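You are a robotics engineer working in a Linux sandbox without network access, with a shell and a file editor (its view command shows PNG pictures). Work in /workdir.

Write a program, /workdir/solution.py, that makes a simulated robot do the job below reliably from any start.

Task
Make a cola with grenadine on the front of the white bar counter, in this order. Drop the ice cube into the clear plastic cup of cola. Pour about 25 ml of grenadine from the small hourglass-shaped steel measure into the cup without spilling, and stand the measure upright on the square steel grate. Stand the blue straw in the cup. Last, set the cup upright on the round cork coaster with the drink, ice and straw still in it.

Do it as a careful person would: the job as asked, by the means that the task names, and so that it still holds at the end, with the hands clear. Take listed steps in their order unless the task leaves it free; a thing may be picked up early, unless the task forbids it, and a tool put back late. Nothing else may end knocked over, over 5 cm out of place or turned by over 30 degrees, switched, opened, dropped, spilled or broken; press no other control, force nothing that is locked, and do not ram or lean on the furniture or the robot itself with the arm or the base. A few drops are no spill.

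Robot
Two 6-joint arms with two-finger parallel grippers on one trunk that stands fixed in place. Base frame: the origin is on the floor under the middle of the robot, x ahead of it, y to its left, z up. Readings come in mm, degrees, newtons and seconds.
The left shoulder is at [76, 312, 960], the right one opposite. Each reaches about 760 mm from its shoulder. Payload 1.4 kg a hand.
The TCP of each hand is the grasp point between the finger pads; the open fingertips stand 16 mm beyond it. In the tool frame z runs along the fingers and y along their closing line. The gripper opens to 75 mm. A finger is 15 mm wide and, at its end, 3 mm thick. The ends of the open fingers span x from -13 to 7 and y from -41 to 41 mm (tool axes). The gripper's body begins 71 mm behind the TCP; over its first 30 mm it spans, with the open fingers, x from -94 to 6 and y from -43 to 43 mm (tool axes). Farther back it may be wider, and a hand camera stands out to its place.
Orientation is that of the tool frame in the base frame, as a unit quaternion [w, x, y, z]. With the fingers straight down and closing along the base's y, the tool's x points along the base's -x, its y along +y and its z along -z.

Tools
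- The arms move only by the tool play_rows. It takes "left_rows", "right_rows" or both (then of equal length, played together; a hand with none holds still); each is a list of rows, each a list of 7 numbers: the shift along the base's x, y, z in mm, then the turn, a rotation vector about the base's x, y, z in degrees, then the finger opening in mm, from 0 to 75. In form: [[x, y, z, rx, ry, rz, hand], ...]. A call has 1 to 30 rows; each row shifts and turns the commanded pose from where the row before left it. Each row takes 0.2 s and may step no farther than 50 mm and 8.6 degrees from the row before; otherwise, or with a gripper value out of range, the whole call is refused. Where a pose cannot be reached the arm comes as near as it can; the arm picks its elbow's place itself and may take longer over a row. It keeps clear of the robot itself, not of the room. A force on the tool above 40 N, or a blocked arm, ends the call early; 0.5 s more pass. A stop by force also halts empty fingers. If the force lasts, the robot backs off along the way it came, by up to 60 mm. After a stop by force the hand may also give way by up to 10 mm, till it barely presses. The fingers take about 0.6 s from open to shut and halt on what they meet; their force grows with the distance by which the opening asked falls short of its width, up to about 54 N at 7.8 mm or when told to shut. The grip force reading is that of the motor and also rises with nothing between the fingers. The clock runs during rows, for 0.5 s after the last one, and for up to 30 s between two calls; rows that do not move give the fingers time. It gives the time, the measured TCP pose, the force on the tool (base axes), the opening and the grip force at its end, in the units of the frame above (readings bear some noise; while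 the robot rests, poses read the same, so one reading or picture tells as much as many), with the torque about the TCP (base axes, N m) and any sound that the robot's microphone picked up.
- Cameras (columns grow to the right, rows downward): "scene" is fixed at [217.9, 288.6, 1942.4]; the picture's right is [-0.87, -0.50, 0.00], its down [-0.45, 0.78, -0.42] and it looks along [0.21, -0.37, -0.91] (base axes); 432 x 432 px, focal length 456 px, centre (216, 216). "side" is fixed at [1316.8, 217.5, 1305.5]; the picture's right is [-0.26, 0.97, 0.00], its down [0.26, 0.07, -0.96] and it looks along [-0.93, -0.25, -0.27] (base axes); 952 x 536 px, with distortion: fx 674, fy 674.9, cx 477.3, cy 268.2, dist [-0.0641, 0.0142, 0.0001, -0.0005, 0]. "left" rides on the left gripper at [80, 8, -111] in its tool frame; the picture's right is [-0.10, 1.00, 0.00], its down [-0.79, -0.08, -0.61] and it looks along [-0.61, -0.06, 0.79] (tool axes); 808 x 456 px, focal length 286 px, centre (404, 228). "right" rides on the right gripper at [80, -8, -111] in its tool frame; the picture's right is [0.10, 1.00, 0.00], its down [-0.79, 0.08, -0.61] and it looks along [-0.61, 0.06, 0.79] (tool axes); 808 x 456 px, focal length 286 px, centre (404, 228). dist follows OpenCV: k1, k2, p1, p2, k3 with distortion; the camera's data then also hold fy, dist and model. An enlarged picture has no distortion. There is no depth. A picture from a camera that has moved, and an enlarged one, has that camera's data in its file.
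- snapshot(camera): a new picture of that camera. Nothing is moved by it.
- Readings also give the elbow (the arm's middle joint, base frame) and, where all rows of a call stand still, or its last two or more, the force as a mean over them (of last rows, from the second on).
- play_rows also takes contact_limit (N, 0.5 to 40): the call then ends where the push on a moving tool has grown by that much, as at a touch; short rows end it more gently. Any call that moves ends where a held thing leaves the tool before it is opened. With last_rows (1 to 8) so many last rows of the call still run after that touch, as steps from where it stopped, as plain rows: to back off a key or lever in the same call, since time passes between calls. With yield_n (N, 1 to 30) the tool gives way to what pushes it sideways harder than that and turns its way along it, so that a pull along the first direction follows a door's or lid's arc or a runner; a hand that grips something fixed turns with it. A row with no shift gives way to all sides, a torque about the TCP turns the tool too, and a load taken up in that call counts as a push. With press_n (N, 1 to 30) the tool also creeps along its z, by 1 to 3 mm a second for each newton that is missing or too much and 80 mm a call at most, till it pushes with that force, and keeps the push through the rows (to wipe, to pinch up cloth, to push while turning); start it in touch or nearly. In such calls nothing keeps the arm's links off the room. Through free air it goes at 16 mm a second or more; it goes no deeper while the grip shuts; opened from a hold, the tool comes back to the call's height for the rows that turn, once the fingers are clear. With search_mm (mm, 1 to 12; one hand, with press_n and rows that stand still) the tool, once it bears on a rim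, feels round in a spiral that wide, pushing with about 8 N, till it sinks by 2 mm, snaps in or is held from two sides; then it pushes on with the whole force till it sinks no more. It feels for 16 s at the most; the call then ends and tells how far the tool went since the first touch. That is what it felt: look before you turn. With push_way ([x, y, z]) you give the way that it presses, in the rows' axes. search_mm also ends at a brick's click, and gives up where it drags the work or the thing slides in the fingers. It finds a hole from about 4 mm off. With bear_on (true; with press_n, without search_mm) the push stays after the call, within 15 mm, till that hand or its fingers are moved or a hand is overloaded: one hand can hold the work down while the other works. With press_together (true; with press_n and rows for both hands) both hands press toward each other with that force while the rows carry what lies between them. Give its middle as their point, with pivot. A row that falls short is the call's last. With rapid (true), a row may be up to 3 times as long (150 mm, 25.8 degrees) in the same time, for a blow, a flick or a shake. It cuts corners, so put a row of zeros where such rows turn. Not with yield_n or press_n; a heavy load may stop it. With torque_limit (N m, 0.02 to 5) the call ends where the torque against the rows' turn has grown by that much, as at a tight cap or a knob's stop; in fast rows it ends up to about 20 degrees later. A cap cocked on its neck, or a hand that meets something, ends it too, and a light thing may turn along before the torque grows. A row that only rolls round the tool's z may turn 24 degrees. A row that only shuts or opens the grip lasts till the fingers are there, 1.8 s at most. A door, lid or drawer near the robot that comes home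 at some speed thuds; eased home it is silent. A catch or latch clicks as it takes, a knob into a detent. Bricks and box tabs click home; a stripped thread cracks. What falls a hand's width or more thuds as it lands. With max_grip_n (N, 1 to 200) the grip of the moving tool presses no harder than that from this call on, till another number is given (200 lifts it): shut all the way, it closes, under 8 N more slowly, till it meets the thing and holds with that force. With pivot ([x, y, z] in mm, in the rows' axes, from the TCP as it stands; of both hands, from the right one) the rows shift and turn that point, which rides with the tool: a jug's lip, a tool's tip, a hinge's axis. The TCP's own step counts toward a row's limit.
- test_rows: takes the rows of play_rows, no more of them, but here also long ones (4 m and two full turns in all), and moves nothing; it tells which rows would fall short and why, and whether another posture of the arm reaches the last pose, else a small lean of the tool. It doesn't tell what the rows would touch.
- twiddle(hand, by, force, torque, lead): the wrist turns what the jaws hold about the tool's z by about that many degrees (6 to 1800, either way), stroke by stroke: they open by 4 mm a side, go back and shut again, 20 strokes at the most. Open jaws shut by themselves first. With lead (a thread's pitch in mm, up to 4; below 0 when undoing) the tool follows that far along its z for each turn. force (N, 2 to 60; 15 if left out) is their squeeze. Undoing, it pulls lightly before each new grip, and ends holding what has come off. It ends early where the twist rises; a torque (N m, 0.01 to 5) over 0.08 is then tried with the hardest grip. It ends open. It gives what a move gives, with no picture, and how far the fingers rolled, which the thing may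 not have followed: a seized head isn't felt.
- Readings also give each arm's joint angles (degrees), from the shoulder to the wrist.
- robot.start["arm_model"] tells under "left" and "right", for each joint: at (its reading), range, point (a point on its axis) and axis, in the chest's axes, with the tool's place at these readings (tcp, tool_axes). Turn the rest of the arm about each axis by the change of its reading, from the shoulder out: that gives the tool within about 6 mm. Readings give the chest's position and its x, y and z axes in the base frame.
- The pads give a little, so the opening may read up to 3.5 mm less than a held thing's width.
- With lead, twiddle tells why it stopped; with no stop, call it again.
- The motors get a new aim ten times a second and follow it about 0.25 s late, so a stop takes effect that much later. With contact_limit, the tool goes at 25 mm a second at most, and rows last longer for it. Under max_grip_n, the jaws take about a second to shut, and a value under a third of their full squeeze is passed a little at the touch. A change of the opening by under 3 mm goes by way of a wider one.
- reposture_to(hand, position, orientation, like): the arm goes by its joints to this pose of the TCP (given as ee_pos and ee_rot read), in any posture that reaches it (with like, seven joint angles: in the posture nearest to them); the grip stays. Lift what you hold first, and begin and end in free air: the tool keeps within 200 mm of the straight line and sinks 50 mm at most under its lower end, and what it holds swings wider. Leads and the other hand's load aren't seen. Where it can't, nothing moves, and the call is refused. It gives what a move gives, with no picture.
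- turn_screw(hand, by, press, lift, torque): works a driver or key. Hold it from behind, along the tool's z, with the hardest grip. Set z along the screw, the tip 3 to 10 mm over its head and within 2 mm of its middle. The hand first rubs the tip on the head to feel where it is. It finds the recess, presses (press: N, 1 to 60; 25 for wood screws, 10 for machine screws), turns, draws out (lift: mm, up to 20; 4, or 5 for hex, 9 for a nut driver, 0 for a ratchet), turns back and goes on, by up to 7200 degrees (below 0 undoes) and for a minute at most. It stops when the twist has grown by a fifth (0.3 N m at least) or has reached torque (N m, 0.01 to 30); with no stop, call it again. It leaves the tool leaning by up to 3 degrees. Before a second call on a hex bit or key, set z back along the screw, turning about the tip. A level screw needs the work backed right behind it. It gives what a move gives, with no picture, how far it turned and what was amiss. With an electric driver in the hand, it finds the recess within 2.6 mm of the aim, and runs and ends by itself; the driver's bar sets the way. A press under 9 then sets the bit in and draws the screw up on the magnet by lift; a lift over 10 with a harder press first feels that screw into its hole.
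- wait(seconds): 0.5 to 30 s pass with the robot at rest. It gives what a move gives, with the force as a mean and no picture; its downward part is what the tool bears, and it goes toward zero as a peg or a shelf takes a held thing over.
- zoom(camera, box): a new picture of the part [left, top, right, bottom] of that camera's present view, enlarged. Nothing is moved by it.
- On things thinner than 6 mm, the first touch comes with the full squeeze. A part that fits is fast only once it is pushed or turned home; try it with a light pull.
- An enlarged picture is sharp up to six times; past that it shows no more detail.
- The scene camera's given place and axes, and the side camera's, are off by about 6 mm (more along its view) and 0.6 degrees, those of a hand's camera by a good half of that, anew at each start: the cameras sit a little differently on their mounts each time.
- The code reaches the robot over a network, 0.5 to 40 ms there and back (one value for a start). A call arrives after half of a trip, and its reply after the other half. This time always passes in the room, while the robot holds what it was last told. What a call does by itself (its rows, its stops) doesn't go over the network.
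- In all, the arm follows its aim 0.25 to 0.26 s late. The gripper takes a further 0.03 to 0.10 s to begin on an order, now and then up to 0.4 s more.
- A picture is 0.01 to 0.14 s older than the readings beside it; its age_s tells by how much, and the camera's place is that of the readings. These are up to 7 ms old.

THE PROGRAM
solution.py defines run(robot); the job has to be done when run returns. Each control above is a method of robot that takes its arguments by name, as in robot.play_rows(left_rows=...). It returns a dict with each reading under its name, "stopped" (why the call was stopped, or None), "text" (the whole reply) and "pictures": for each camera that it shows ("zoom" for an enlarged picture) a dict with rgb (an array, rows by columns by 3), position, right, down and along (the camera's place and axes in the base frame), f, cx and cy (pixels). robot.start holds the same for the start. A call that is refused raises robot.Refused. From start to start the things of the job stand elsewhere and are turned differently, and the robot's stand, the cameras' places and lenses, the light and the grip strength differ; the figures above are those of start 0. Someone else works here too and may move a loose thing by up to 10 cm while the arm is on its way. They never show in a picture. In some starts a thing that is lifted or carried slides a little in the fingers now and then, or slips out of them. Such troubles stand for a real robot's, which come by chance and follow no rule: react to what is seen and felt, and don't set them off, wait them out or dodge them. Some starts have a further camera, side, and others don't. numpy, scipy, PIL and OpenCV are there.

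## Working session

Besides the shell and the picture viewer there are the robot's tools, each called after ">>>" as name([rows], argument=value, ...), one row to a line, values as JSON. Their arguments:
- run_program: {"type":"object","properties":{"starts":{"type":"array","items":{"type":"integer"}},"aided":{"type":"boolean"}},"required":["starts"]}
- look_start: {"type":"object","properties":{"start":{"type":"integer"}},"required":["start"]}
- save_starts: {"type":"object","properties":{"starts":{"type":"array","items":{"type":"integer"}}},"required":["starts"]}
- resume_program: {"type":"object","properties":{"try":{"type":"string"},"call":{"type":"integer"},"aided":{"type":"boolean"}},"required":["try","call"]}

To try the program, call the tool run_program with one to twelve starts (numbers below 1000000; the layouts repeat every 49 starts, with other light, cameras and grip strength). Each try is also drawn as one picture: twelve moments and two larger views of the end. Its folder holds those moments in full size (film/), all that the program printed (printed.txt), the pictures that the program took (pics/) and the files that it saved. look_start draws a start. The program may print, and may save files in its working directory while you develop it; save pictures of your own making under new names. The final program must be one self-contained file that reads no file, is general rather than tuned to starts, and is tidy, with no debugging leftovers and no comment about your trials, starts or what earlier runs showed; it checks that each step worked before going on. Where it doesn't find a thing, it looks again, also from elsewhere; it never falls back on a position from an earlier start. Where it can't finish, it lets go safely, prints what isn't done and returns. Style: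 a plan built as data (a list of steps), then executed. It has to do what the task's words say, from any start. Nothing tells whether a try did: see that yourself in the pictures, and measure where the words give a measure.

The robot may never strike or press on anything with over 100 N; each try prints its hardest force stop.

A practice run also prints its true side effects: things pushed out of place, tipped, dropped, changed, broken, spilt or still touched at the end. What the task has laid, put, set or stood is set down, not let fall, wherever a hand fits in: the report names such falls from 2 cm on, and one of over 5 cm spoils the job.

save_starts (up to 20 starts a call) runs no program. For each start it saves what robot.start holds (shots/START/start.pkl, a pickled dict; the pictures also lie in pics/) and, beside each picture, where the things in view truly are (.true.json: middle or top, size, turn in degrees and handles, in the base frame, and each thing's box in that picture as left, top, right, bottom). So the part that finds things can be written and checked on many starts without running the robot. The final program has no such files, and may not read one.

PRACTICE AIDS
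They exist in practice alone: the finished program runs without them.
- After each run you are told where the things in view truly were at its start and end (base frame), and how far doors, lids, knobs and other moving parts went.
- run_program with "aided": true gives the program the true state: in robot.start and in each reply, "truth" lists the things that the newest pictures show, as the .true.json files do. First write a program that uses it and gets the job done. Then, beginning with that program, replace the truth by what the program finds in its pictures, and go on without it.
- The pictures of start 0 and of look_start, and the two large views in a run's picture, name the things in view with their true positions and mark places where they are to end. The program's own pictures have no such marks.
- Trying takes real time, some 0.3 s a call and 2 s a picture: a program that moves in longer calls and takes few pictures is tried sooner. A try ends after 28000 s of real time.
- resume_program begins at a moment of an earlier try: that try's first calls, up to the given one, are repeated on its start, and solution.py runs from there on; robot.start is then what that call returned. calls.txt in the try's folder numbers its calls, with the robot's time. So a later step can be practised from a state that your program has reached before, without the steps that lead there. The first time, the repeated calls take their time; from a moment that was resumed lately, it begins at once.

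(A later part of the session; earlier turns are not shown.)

View /workdir/a.png

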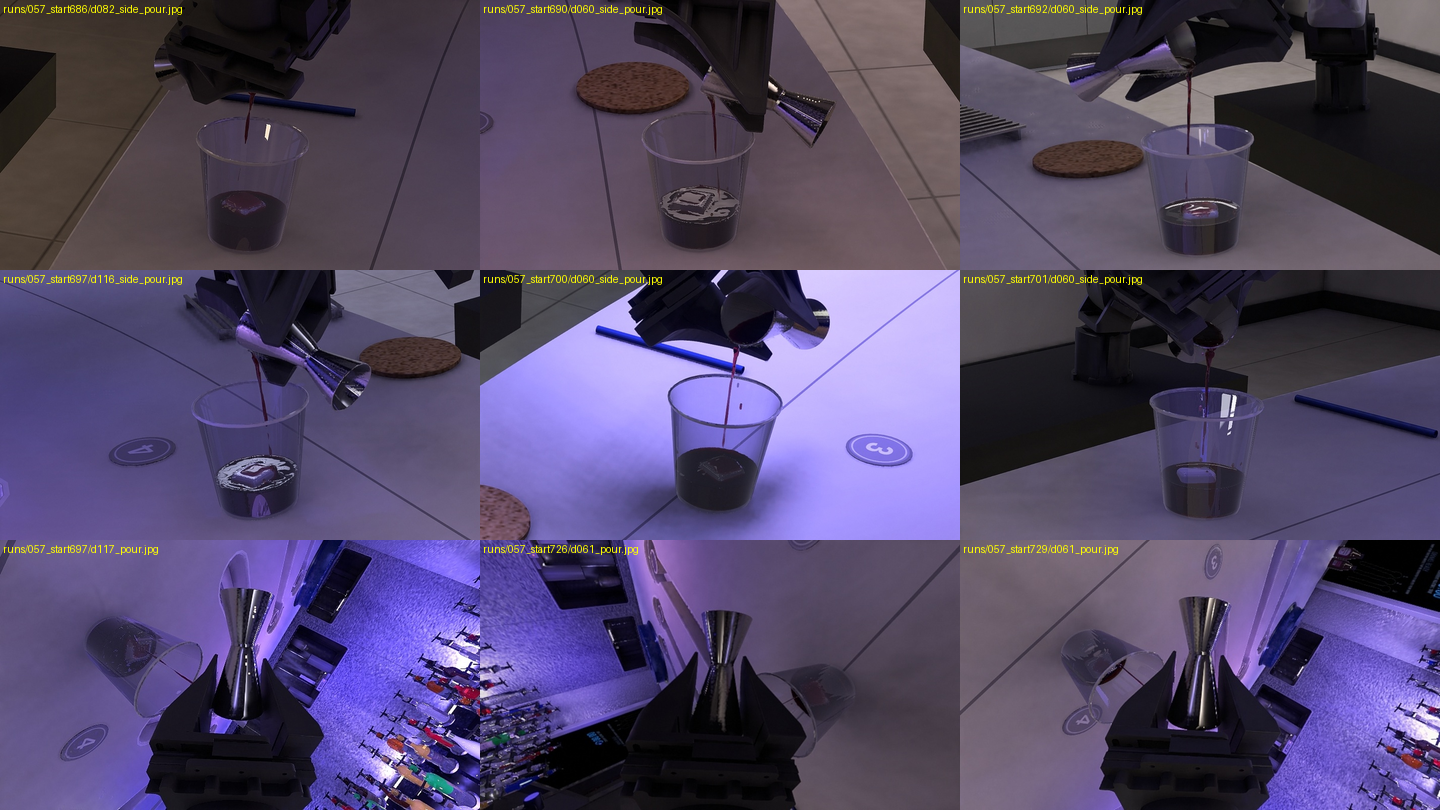

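>>> run_program(starts=[736,738,739,742,744,752,757,759,768,783])

```text
start 736: the program ran to its end; ended at 318 s after 175 calls; force stops 0; side effects: none; picture: runs/058_start736/film.png
truly, at the start (base frame, mm): ice cube middle [661.0, 227.0, 912.0], turned -36.0 degrees; clear plastic cup middle [653.0, 101.0, 941.0], turned -35.0 degrees; spirit measure middle [657.0, -92.0, 944.0], turned -30.0 degrees; drip tray grate middle [523.0, -269.0, 907.0], turned -94.0 degrees; paper straw middle [530.0, 370.0, 904.0], turned -90.0 degrees; cup lane top [653.0, 101.0, 904.0], turned -35.0 degrees; coaster middle [519.0, -1.0, 903.0], turned 91.0 degrees
truly, at the end (base frame, mm): ice cube middle [529.0, 0.0, 926.0], turned -34.0 degrees; clear plastic cup middle [521.0, -4.0, 947.0], turned -58.0 degrees; spirit measure middle [507.0, -237.0, 958.0], turned -50.0 degrees; drip tray grate middle [523.0, -269.0, 907.0], turned -94.0 degrees; paper straw middle [542.0, -11.0, 973.0], turned -18.0 degrees; cup lane top [521.0, -4.0, 910.0], turned -58.0 degrees; coaster middle [525.0, -5.0, 903.0], turned 91.0 degrees
The drink has risen by about 24 ml.
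The drink stands on the coaster.

start 738: the program ran to its end; ended at 306 s after 171 calls; force stops 0; side effects: none; picture: runs/058_start738/film.png
truly, at the start (base frame, mm): ice cube middle [516.0, 387.0, 912.0], turned -45.0 degrees; clear plastic cup middle [618.0, 204.0, 941.0], turned -146.0 degrees; spirit measure middle [577.0, 7.0, 944.0], turned 159.0 degrees; drip tray grate middle [576.0, -188.0, 907.0], turned 120.0 degrees; paper straw middle [430.0, 470.0, 904.0], turned -90.0 degrees; cup lane top [618.0, 204.0, 904.0], turned -146.0 degrees; coaster middle [435.0, 34.0, 903.0], turned 109.0 degrees
truly, at the end (base frame, mm): ice cube middle [440.0, 26.0, 926.0], turned -149.0 degrees; clear plastic cup middle [434.0, 35.0, 947.0], turned -150.0 degrees; spirit measure middle [570.0, -173.0, 958.0], turned 159.0 degrees; drip tray grate middle [576.0, -188.0, 907.0], turned 120.0 degrees; paper straw middle [457.0, 36.0, 973.0], turned 18.0 degrees; cup lane top [434.0, 35.0, 910.0], turned -150.0 degrees; coaster middle [437.0, 34.0, 903.0], turned 109.0 degrees
The drink has risen by about 27 ml.
The drink stands on the coaster.

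start 739: the program ran to its end; ended at 305 s after 171 calls; force stops 0; side effects: none; picture: runs/058_start739/film.png
truly, at the start (base frame, mm): ice cube middle [420.0, 191.0, 912.0], turned -46.0 degrees; clear plastic cup middle [496.0, 104.0, 941.0], turned 94.0 degrees; spirit measure middle [662.0, -278.0, 944.0], turned 34.0 degrees; drip tray grate middle [432.0, -410.0, 907.0], turned -113.0 degrees; paper straw middle [430.0, 270.0, 904.0], turned -90.0 degrees; cup lane top [496.0, 104.0, 904.0], turned 94.0 degrees; coaster middle [515.0, -157.0, 903.0], turned 108.0 degrees
truly, at the end (base frame, mm): ice cube middle [515.0, -150.0, 925.0], turned -64.0 degrees; clear plastic cup middle [518.0, -158.0, 947.0], turned 80.0 degrees; spirit measure middle [432.0, -411.0, 958.0], turned 15.0 degrees; drip tray grate middle [432.0, -410.0, 907.0], turned -113.0 degrees; paper straw middle [539.0, -147.0, 974.0], turned -159.0 degrees; cup lane top [518.0, -158.0, 910.0], turned 80.0 degrees; coaster middle [519.0, -157.0, 903.0], turned 108.0 degrees
The drink has risen by about 24 ml.
The drink stands on the coaster.

start 742: the program ran to its end; ended at 298 s after 175 calls; force stops 0; side effects: none; picture: runs/058_start742/film.png
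truly, at the start (base frame, mm): ice cube middle [613.0, 181.0, 912.0], turned -135.0 degrees; clear plastic cup middle [590.0, -22.0, 941.0], turned -71.0 degrees; spirit measure middle [686.0, -172.0, 944.0], turned -163.0 degrees; drip tray grate middle [494.0, -305.0, 907.0], turned -85.0 degrees; paper straw middle [430.0, 270.0, 904.0], turned -90.0 degrees; cup lane top [590.0, -22.0, 904.0], turned -71.0 degrees; coaster middle [467.0, -119.0, 903.0], turned 92.0 degrees
truly, at the end (base frame, mm): ice cube middle [474.0, -126.0, 926.0], turned -173.0 degrees; clear plastic cup middle [468.0, -120.0, 947.0], turned -81.0 degrees; spirit measure middle [495.0, -305.0, 958.0], turned -174.0 degrees; drip tray grate middle [494.0, -305.0, 907.0], turned -85.0 degrees; paper straw middle [481.0, -99.0, 974.0], turned -96.0 degrees; cup lane top [468.0, -120.0, 910.0], turned -81.0 degrees; coaster middle [472.0, -116.0, 903.0], turned 92.0 degrees
The drink has risen by about 26 ml.
The drink stands on the coaster.

start 744: the program ran to its end; ended at 316 s after 170 calls; force stops 0; side effects: none; picture: runs/058_start744/film.png
truly, at the start (base frame, mm): ice cube middle [490.0, 199.0, 912.0], turned -54.0 degrees; clear plastic cup middle [576.0, 37.0, 941.0], turned -19.0 degrees; spirit measure middle [670.0, -194.0, 944.0], turned 64.0 degrees; drip tray grate middle [597.0, -312.0, 907.0], turned 0.0 degrees; paper straw middle [430.0, 270.0, 904.0], turned -90.0 degrees; cup lane top [576.0, 37.0, 904.0], turned -19.0 degrees; coaster middle [475.0, -173.0, 903.0], turned -82.0 degrees
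truly, at the end (base frame, mm): ice cube middle [484.0, -175.0, 925.0], turned -85.0 degrees; clear plastic cup middle [476.0, -173.0, 947.0], turned -65.0 degrees; spirit measure middle [596.0, -312.0, 958.0], turned 65.0 degrees; drip tray grate middle [599.0, -312.0, 907.0], turned 0.0 degrees; paper straw middle [473.0, -197.0, 974.0], turned 33.0 degrees; cup lane top [476.0, -173.0, 910.0], turned -65.0 degrees; coaster middle [479.0, -176.0, 903.0], turned -83.0 degrees
The drink has risen by about 24 ml.
The drink stands on the coaster.

start 752: the program ran to its end; ended at 301 s after 180 calls; force stops 0; side effects: none; picture: runs/058_start752/film.png
truly, at the start (base frame, mm): ice cube middle [399.0, 151.0, 912.0], turned 28.0 degrees; clear plastic cup middle [575.0, 52.0, 941.0], turned -97.0 degrees; spirit measure middle [657.0, -239.0, 944.0], turned -52.0 degrees; drip tray grate middle [530.0, -424.0, 907.0], turned 0.0 degrees; paper straw middle [430.0, 270.0, 904.0], turned -90.0 degrees; cup lane top [575.0, 52.0, 904.0], turned -97.0 degrees; coaster middle [486.0, -118.0, 903.0], turned 57.0 degrees
truly, at the end (base frame, mm): ice cube middle [494.0, -117.0, 926.0], turned 52.0 degrees; clear plastic cup middle [487.0, -119.0, 947.0], turned -102.0 degrees; spirit measure middle [525.0, -426.0, 958.0], turned -79.0 degrees; drip tray grate middle [530.0, -424.0, 907.0], turned 0.0 degrees; paper straw middle [470.0, -103.0, 973.0], turned 26.0 degrees; cup lane top [487.0, -119.0, 910.0], turned -102.0 degrees; coaster middle [489.0, -122.0, 903.0], turned 57.0 degrees
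The drink has risen by about 25 ml.
The drink stands on the coaster.

start 757: the program ran to its end; ended at 290 s after 170 calls; force stops 0; side effects: none; picture: runs/058_start757/film.png
truly, at the start (base frame, mm): ice cube middle [511.0, 196.0, 912.0], turned -64.0 degrees; clear plastic cup middle [529.0, 65.0, 941.0], turned 96.0 degrees; spirit measure middle [665.0, -181.0, 944.0], turned -86.0 degrees; drip tray grate middle [549.0, -317.0, 907.0], turned 128.0 degrees; paper straw middle [430.0, 270.0, 904.0], turned -90.0 degrees; cup lane top [529.0, 65.0, 904.0], turned 96.0 degrees; coaster middle [533.0, -63.0, 903.0], turned 97.0 degrees
truly, at the end (base frame, mm): ice cube middle [539.0, -61.0, 926.0], turned -35.0 degrees; clear plastic cup middle [531.0, -62.0, 947.0], turned 92.0 degrees; spirit measure middle [550.0, -319.0, 958.0], turned -96.0 degrees; drip tray grate middle [549.0, -317.0, 907.0], turned 127.0 degrees; paper straw middle [554.0, -70.0, 974.0], turned 168.0 degrees; cup lane top [531.0, -62.0, 910.0], turned 92.0 degrees; coaster middle [535.0, -65.0, 903.0], turned 97.0 degrees
The drink has risen by about 25 ml.
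The drink stands on the coaster.

start 759: the program ran to its end; ended at 409 s after 224 calls; force stops 0; side effects: none; picture: runs/058_start759/film.png
truly, at the start (base frame, mm): ice cube middle [744.0, 63.0, 912.0], turned 98.0 degrees; clear plastic cup middle [641.0, 174.0, 941.0], turned -107.0 degrees; spirit measure middle [648.0, -11.0, 944.0], turned 140.0 degrees; drip tray grate middle [640.0, -393.0, 907.0], turned 40.0 degrees; paper straw middle [580.0, 320.0, 904.0], turned -90.0 degrees; cup lane top [641.0, 174.0, 904.0], turned -107.0 degrees; coaster middle [545.0, -84.0, 903.0], turned 87.0 degrees
truly, at the end (base frame, mm): ice cube middle [552.0, -84.0, 926.0], turned 22.0 degrees; clear plastic cup middle [545.0, -86.0, 947.0], turned -155.0 degrees; spirit measure middle [639.0, -398.0, 958.0], turned 92.0 degrees; drip tray grate middle [640.0, -393.0, 907.0], turned 40.0 degrees; paper straw middle [560.0, -105.0, 974.0], turned -82.0 degrees; cup lane top [545.0, -86.0, 910.0], turned -155.0 degrees; coaster middle [548.0, -86.0, 903.0], turned 88.0 degrees
The drink has risen by about 24 ml.
The drink stands on the coaster.

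start 768: the program ran to its end; ended at 445 s after 250 calls; force stops 0; side effects: none; picture: runs/058_start768/film.png
truly, at the start (base frame, mm): ice cube middle [753.0, 192.0, 912.0], turned -150.0 degrees; clear plastic cup middle [554.0, 241.0, 941.0], turned -89.0 degrees; spirit measure middle [620.0, 68.0, 944.0], turned 79.0 degrees; drip tray grate middle [815.0, -140.0, 907.0], turned 74.0 degrees; paper straw middle [580.0, 420.0, 904.0], turned -90.0 degrees; cup lane top [554.0, 241.0, 904.0], turned -89.0 degrees; coaster middle [531.0, -32.0, 903.0], turned 98.0 degrees
truly, at the end (base frame, mm): ice cube middle [529.0, -25.0, 925.0], turned -166.0 degrees; clear plastic cup middle [532.0, -33.0, 947.0], turned -117.0 degrees; spirit measure middle [779.0, -164.0, 958.0], turned 50.0 degrees; drip tray grate middle [815.0, -140.0, 907.0], turned 74.0 degrees; paper straw middle [553.0, -20.0, 974.0], turned 34.0 degrees; cup lane top [532.0, -33.0, 910.0], turned -117.0 degrees; coaster middle [533.0, -35.0, 903.0], turned 98.0 degrees
The drink has risen by about 24 ml.
The drink stands on the coaster.

start 783: the program ran to its end; ended at 351 s after 193 calls; force stops 0; side effects: none; picture: runs/058_start783/film.png
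truly, at the start (base frame, mm): ice cube middle [631.0, 59.0, 912.0], turned -90.0 degrees; clear plastic cup middle [553.0, 32.0, 941.0], turned 0.0 degrees; spirit measure middle [708.0, -196.0, 944.0], turned -19.0 degrees; drip tray grate middle [614.0, -375.0, 907.0], turned 69.0 degrees; paper straw middle [580.0, 320.0, 904.0], turned -90.0 degrees; cup lane top [553.0, 32.0, 904.0], turned 0.0 degrees; coaster middle [574.0, -133.0, 903.0], turned -110.0 degrees
truly, at the end (base frame, mm): ice cube middle [571.0, -124.0, 926.0], turned -68.0 degrees; clear plastic cup middle [575.0, -133.0, 947.0], turned -24.0 degrees; spirit measure middle [612.0, -374.0, 958.0], turned -41.0 degrees; drip tray grate middle [614.0, -375.0, 907.0], turned 69.0 degrees; paper straw middle [553.0, -127.0, 973.0], turned 15.0 degrees; cup lane top [575.0, -133.0, 910.0], turned -24.0 degrees; coaster middle [579.0, -131.0, 903.0], turned -110.0 degrees
The drink has risen by about 25 ml.
The drink stands on the coaster.
```

```bash
cd /workdir; cmp solution.py dev/final_e.py && echo same
```

```text
same
```

>>> run_program(starts=[795,796,798,800,802,807,814,815,818,825])

```text
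start 795: the program ran to its end; ended at 323 s after 193 calls; force stops 0; side effects: none; picture: runs/059_start795/film.png
truly, at the start (base frame, mm): ice cube middle [626.0, 142.0, 912.0], turned -152.0 degrees; clear plastic cup middle [639.0, -73.0, 941.0], turned 22.0 degrees; spirit measure middle [663.0, -345.0, 944.0], turned 15.0 degrees; drip tray grate middle [415.0, -455.0, 907.0], turned -11.0 degrees; paper straw middle [430.0, 170.0, 904.0], turned -90.0 degrees; cup lane top [639.0, -73.0, 904.0], turned 22.0 degrees; coaster middle [382.0, -229.0, 903.0], turned 169.0 degrees
truly, at the end (base frame, mm): ice cube middle [372.0, -224.0, 926.0], turned 67.0 degrees; clear plastic cup middle [382.0, -229.0, 947.0], turned 13.0 degrees; spirit measure middle [414.0, -455.0, 958.0], turned -5.0 degrees; drip tray grate middle [415.0, -455.0, 907.0], turned -11.0 degrees; paper straw middle [395.0, -208.0, 974.0], turned -166.0 degrees; cup lane top [382.0, -229.0, 910.0], turned 13.0 degrees; coaster middle [385.0, -228.0, 903.0], turned 169.0 degrees
The drink has risen by about 28 ml.
The drink stands on the coaster.

start 796: the program ran to its end; ended at 320 s after 191 calls; force stops 0; side effects: none; picture: runs/059_start796/film.png
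truly, at the start (base frame, mm): ice cube middle [424.0, 152.0, 912.0], turned -92.0 degrees; clear plastic cup middle [472.0, 60.0, 941.0], turned -5.0 degrees; spirit measure middle [564.0, -135.0, 944.0], turned -142.0 degrees; drip tray grate middle [567.0, -415.0, 907.0], turned 116.0 degrees; paper straw middle [430.0, 270.0, 904.0], turned -90.0 degrees; cup lane top [472.0, 60.0, 904.0], turned -5.0 degrees; coaster middle [444.0, -172.0, 903.0], turned -23.0 degrees
truly, at the end (base frame, mm): ice cube middle [450.0, -167.0, 926.0], turned -133.0 degrees; clear plastic cup middle [443.0, -174.0, 947.0], turned -28.0 degrees; spirit measure middle [562.0, -415.0, 958.0], turned 161.0 degrees; drip tray grate middle [567.0, -415.0, 907.0], turned 116.0 degrees; paper straw middle [464.0, -179.0, 973.0], turned -179.0 degrees; cup lane top [443.0, -174.0, 910.0], turned -28.0 degrees; coaster middle [447.0, -173.0, 903.0], turned -23.0 degrees
The drink has risen by about 25 ml.
Trying to stand the straw in the cup: the straw is not where it was.
The drink stands on the coaster.

start 798: the program ran to its end; ended at 361 s after 202 calls; force stops 0; side effects: none; picture: runs/059_start798/film.png
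truly, at the start (base frame, mm): ice cube middle [594.0, 192.0, 912.0], turned -80.0 degrees; clear plastic cup middle [578.0, 69.0, 941.0], turned 55.0 degrees; spirit measure middle [581.0, -78.0, 944.0], turned 138.0 degrees; drip tray grate middle [639.0, -343.0, 907.0], turned 63.0 degrees; paper straw middle [430.0, 270.0, 904.0], turned -90.0 degrees; cup lane top [578.0, 69.0, 904.0], turned 55.0 degrees; coaster middle [448.0, -77.0, 903.0], turned -44.0 degrees
truly, at the end (base frame, mm): ice cube middle [441.0, -81.0, 926.0], turned -108.0 degrees; clear plastic cup middle [448.0, -76.0, 947.0], turned 52.0 degrees; spirit measure middle [638.0, -344.0, 958.0], turned 88.0 degrees; drip tray grate middle [639.0, -343.0, 907.0], turned 63.0 degrees; paper straw middle [444.0, -101.0, 975.0], turned -90.0 degrees; cup lane top [448.0, -76.0, 910.0], turned 52.0 degrees; coaster middle [451.0, -80.0, 903.0], turned -44.0 degrees
The drink has risen by about 25 ml.
The drink stands on the coaster.

start 800: the program ran to its end; ended at 428 s after 245 calls; force stops 0; side effects: none; picture: runs/059_start800/film.png
truly, at the start (base frame, mm): ice cube middle [695.0, 161.0, 912.0], turned 125.0 degrees; clear plastic cup middle [592.0, 124.0, 941.0], turned -76.0 degrees; spirit measure middle [714.0, -299.0, 944.0], turned -88.0 degrees; drip tray grate middle [544.0, -396.0, 907.0], turned -167.0 degrees; paper straw middle [530.0, 270.0, 904.0], turned -90.0 degrees; cup lane top [592.0, 124.0, 904.0], turned -76.0 degrees; coaster middle [550.0, -121.0, 903.0], turned 153.0 degrees
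truly, at the end (base frame, mm): ice cube middle [555.0, -129.0, 926.0], turned -19.0 degrees; clear plastic cup middle [548.0, -123.0, 947.0], turned -108.0 degrees; spirit measure middle [541.0, -394.0, 958.0], turned -97.0 degrees; drip tray grate middle [544.0, -396.0, 907.0], turned -167.0 degrees; paper straw middle [550.0, -147.0, 974.0], turned 89.0 degrees; cup lane top [548.0, -123.0, 910.0], turned -108.0 degrees; coaster middle [554.0, -125.0, 903.0], turned 153.0 degrees
The drink has risen by about 24 ml.
The drink stands on the coaster.

start 802: the program ran to its end; ended at 348 s after 212 calls; force stops 0; side effects: spilled 4 ml or g; something was spilt; picture: runs/059_start802/film.png
truly, at the start (base frame, mm): ice cube middle [675.0, 363.0, 912.0], turned 67.0 degrees; clear plastic cup middle [473.0, 327.0, 941.0], turned -174.0 degrees; spirit measure middle [589.0, 50.0, 944.0], turned 36.0 degrees; drip tray grate middle [658.0, -121.0, 907.0], turned 128.0 degrees; paper straw middle [430.0, 470.0, 904.0], turned -90.0 degrees; cup lane top [473.0, 327.0, 904.0], turned -174.0 degrees; coaster middle [468.0, 81.0, 903.0], turned 1.0 degrees
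truly, at the end (base frame, mm): ice cube middle [467.0, 85.0, 923.0], turned -2.0 degrees; clear plastic cup middle [467.0, 81.0, 947.0], turned 143.0 degrees; spirit measure middle [640.0, -99.0, 958.0], turned 57.0 degrees; drip tray grate middle [658.0, -121.0, 907.0], turned 128.0 degrees; paper straw middle [442.0, 82.0, 974.0], turned -114.0 degrees; cup lane top [467.0, 81.0, 910.0], turned 143.0 degrees; coaster middle [469.0, 81.0, 903.0], turned 1.0 degrees
Trying to pour the grenadine into the cup: the left arm was stopped (stopped in row 9 (left hand): the held thing left the tool; the commanded pose is now the measured one).
The drink has risen by about 21 ml.
The drink stands on the coaster.

start 807: the program ran to its end; ended at 319 s after 188 calls; force stops 0; side effects: none; picture: runs/059_start807/film.png
truly, at the start (base frame, mm): ice cube middle [425.0, 219.0, 912.0], turned -146.0 degrees; clear plastic cup middle [575.0, -16.0, 941.0], turned 84.0 degrees; spirit measure middle [519.0, -182.0, 944.0], turned 95.0 degrees; drip tray grate middle [556.0, -310.0, 907.0], turned -84.0 degrees; paper straw middle [430.0, 270.0, 904.0], turned -90.0 degrees; cup lane top [575.0, -16.0, 904.0], turned 84.0 degrees; coaster middle [395.0, -121.0, 903.0], turned -166.0 degrees
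truly, at the end (base frame, mm): ice cube middle [409.0, -118.0, 926.0], turned -174.0 degrees; clear plastic cup middle [398.0, -118.0, 947.0], turned 93.0 degrees; spirit measure middle [552.0, -314.0, 958.0], turned 85.0 degrees; drip tray grate middle [556.0, -310.0, 907.0], turned -84.0 degrees; paper straw middle [421.0, -122.0, 975.0], turned 34.0 degrees; cup lane top [398.0, -118.0, 910.0], turned 93.0 degrees; coaster middle [401.0, -119.0, 903.0], turned -165.0 degrees
Trying to pour the grenadine into the cup: the grate is not where it was.
The drink has risen by about 26 ml.
The drink stands on the coaster.

start 814: the program ran to its end; ended at 292 s after 169 calls; force stops 0; side effects: none; picture: runs/059_start814/film.png
truly, at the start (base frame, mm): ice cube middle [545.0, 213.0, 912.0], turned 50.0 degrees; clear plastic cup middle [523.0, -15.0, 941.0], turned 154.0 degrees; spirit measure middle [711.0, -56.0, 944.0], turned 92.0 degrees; drip tray grate middle [579.0, -329.0, 907.0], turned 140.0 degrees; paper straw middle [530.0, 270.0, 904.0], turned -90.0 degrees; cup lane top [523.0, -15.0, 904.0], turned 154.0 degrees; coaster middle [546.0, -149.0, 903.0], turned -170.0 degrees
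truly, at the end (base frame, mm): ice cube middle [546.0, -159.0, 926.0], turned 112.0 degrees; clear plastic cup middle [544.0, -150.0, 947.0], turned 140.0 degrees; spirit measure middle [577.0, -325.0, 958.0], turned 72.0 degrees; drip tray grate middle [579.0, -329.0, 907.0], turned 139.0 degrees; paper straw middle [566.0, -148.0, 973.0], turned -83.0 degrees; cup lane top [544.0, -150.0, 910.0], turned 140.0 degrees; coaster middle [547.0, -149.0, 903.0], turned -170.0 degrees
The drink has risen by about 24 ml.
The drink stands on the coaster.

start 815: the program ran to its end; ended at 374 s after 204 calls; force stops 0; side effects: none; picture: runs/059_start815/film.png
truly, at the start (base frame, mm): ice cube middle [408.0, 206.0, 912.0], turned -2.0 degrees; clear plastic cup middle [640.0, 118.0, 941.0], turned -120.0 degrees; spirit measure middle [642.0, -161.0, 944.0], turned 2.0 degrees; drip tray grate middle [493.0, -301.0, 907.0], turned -147.0 degrees; paper straw middle [430.0, 370.0, 904.0], turned -90.0 degrees; cup lane top [640.0, 118.0, 904.0], turned -120.0 degrees; coaster middle [422.0, -23.0, 903.0], turned -105.0 degrees
truly, at the end (base frame, mm): ice cube middle [425.0, -14.0, 926.0], turned -98.0 degrees; clear plastic cup middle [422.0, -23.0, 947.0], turned -157.0 degrees; spirit measure middle [470.0, -281.0, 958.0], turned 12.0 degrees; drip tray grate middle [493.0, -301.0, 907.0], turned -147.0 degrees; paper straw middle [444.0, -25.0, 973.0], turned -165.0 degrees; cup lane top [422.0, -23.0, 910.0], turned -157.0 degrees; coaster middle [424.0, -24.0, 903.0], turned -105.0 degrees
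The drink has risen by about 24 ml.
The drink stands on the coaster.

start 818: the program ran to its end; ended at 441 s after 294 calls; force stops 0; side effects: none; picture: runs/059_start818/film.png
truly, at the start (base frame, mm): ice cube middle [714.0, 330.0, 912.0], turned -76.0 degrees; clear plastic cup middle [524.0, 298.0, 941.0], turned 177.0 degrees; spirit measure middle [730.0, 250.0, 944.0], turned 112.0 degrees; drip tray grate middle [711.0, 5.0, 907.0], turned 36.0 degrees; paper straw middle [530.0, 570.0, 904.0], turned -90.0 degrees; cup lane top [524.0, 298.0, 904.0], turned 177.0 degrees; coaster middle [510.0, 123.0, 903.0], turned 1.0 degrees
truly, at the end (base frame, mm): ice cube middle [510.0, 127.0, 926.0], turned 133.0 degrees; clear plastic cup middle [508.0, 123.0, 947.0], turned 151.0 degrees; spirit measure middle [686.0, 21.0, 958.0], turned 73.0 degrees; drip tray grate middle [711.0, 5.0, 907.0], turned 36.0 degrees; paper straw middle [527.0, 140.0, 974.0], turned -146.0 degrees; cup lane top [508.0, 123.0, 910.0], turned 151.0 degrees; coaster middle [511.0, 123.0, 903.0], turned 1.0 degrees
Trying to drop the ice cube into the cup: the left arm was stopped (stopped in row 8 (left hand): the held thing left the tool; the commanded pose is now the measured one).
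Trying to drop the ice cube into the cup: the left arm was stopped (stopped in row 9 (left hand): the held thing left the tool; the commanded pose is now the measured one).
Trying to drop the ice cube into the cup: the fingers missed the ice cube.
The drink has risen by about 24 ml.
The drink stands on the coaster.

start 825: the program ran to its end; ended at 446 s after 251 calls; force stops 0; side effects: none; picture: runs/059_start825/film.png
truly, at the start (base frame, mm): ice cube middle [612.0, 350.0, 912.0], turned -112.0 degrees; clear plastic cup middle [531.0, 218.0, 941.0], turned -163.0 degrees; spirit measure middle [708.0, 62.0, 944.0], turned -1.0 degrees; drip tray grate middle [621.0, -249.0, 907.0], turned 80.0 degrees; paper straw middle [580.0, 420.0, 904.0], turned -90.0 degrees; cup lane top [531.0, 218.0, 904.0], turned -163.0 degrees; coaster middle [541.0, 41.0, 903.0], turned -61.0 degrees
truly, at the end (base frame, mm): ice cube middle [548.0, 44.0, 925.0], turned 124.0 degrees; clear plastic cup middle [541.0, 40.0, 947.0], turned 176.0 degrees; spirit measure middle [623.0, -241.0, 958.0], turned -30.0 degrees; drip tray grate middle [621.0, -249.0, 907.0], turned 80.0 degrees; paper straw middle [554.0, 21.0, 974.0], turned 79.0 degrees; cup lane top [541.0, 40.0, 910.0], turned 176.0 degrees; coaster middle [542.0, 41.0, 903.0], turned -61.0 degrees
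The drink has risen by about 23 ml.
Trying to stand the measure on the grate: no hand can reach the grate from here.
Trying to stand the measure on the grate: no hand can reach the grate from here.
Trying to stand the measure on the grate: the grate is not where it was.
The drink stands on the coaster.
```

```bash
cd /workdir; cmp solution.py dev/final_e.py && echo same; wc -l solution.py; python -m py_compile solution.py && echo ok; grep -nE "open\(|pickle|imwrite|truth|np\.load|np\.save" solution.py | head; ls runs | tail -12
```

```text
same
1766 solution.py
ok
058_start768
058_start783
059_start795
059_start796
059_start798
059_start800
059_start802
059_start807
059_start814
059_start815
059_start818
059_start825
```

```bash
cd /workdir; ls runs/059_start802; cat runs/059_start802/printed.txt; echo ----; cat runs/059_start818/printed.txt; echo ----; for d in runs/059_start*; do echo $d; tail -3 $d/printed.txt; done
```

```text
calls.txt
film
film.png
pics
printed.txt
solution.py
Trying to pour the grenadine into the cup: the left arm was stopped (stopped in row 9 (left hand): the held thing left the tool; the commanded pose is now the measured one).
The drink has risen by about 21 ml.
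The drink stands on the coaster.
----
Trying to drop the ice cube into the cup: the left arm was stopped (stopped in row 8 (left hand): the held thing left the tool; the commanded pose is now the measured one).
Trying to drop the ice cube into the cup: the left arm was stopped (stopped in row 9 (left hand): the held thing left the tool; the commanded pose is now the measured one).
Trying to drop the ice cube into the cup: the fingers missed the ice cube.
The drink has risen by about 24 ml.
The drink stands on the coaster.
----
runs/059_start795
The drink has risen by about 28 ml.
The drink stands on the coaster.
runs/059_start796
The drink has risen by about 25 ml.
Trying to stand the straw in the cup: the straw is not where it was.
The drink stands on the coaster.
runs/059_start798
The drink has risen by about 25 ml.
The drink stands on the coaster.
runs/059_start800
The drink has risen by about 24 ml.
The drink stands on the coaster.
runs/059_start802
Trying to pour the grenadine into the cup: the left arm was stopped (stopped in row 9 (left hand): the held thing left the tool; the commanded pose is now the measured one).
The drink has risen by about 21 ml.
The drink stands on the coaster.
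runs/059_start807
Trying to pour the grenadine into the cup: the grate is not where it was.
The drink has risen by about 26 ml.
The drink stands on the coaster.
runs/059_start814
The drink has risen by about 24 ml.
The drink stands on the coaster.
runs/059_start815
The drink has risen by about 24 ml.
The drink stands on the coaster.
runs/059_start818
Trying to drop the ice cube into the cup: the fingers missed the ice cube.
The drink has risen by about 24 ml.
The drink stands on the coaster.
runs/059_start825
Trying to stand the measure on the grate: no hand can reach the grate from here.
Trying to stand the measure on the grate: the grate is not where it was.
The drink stands on the coaster.
```

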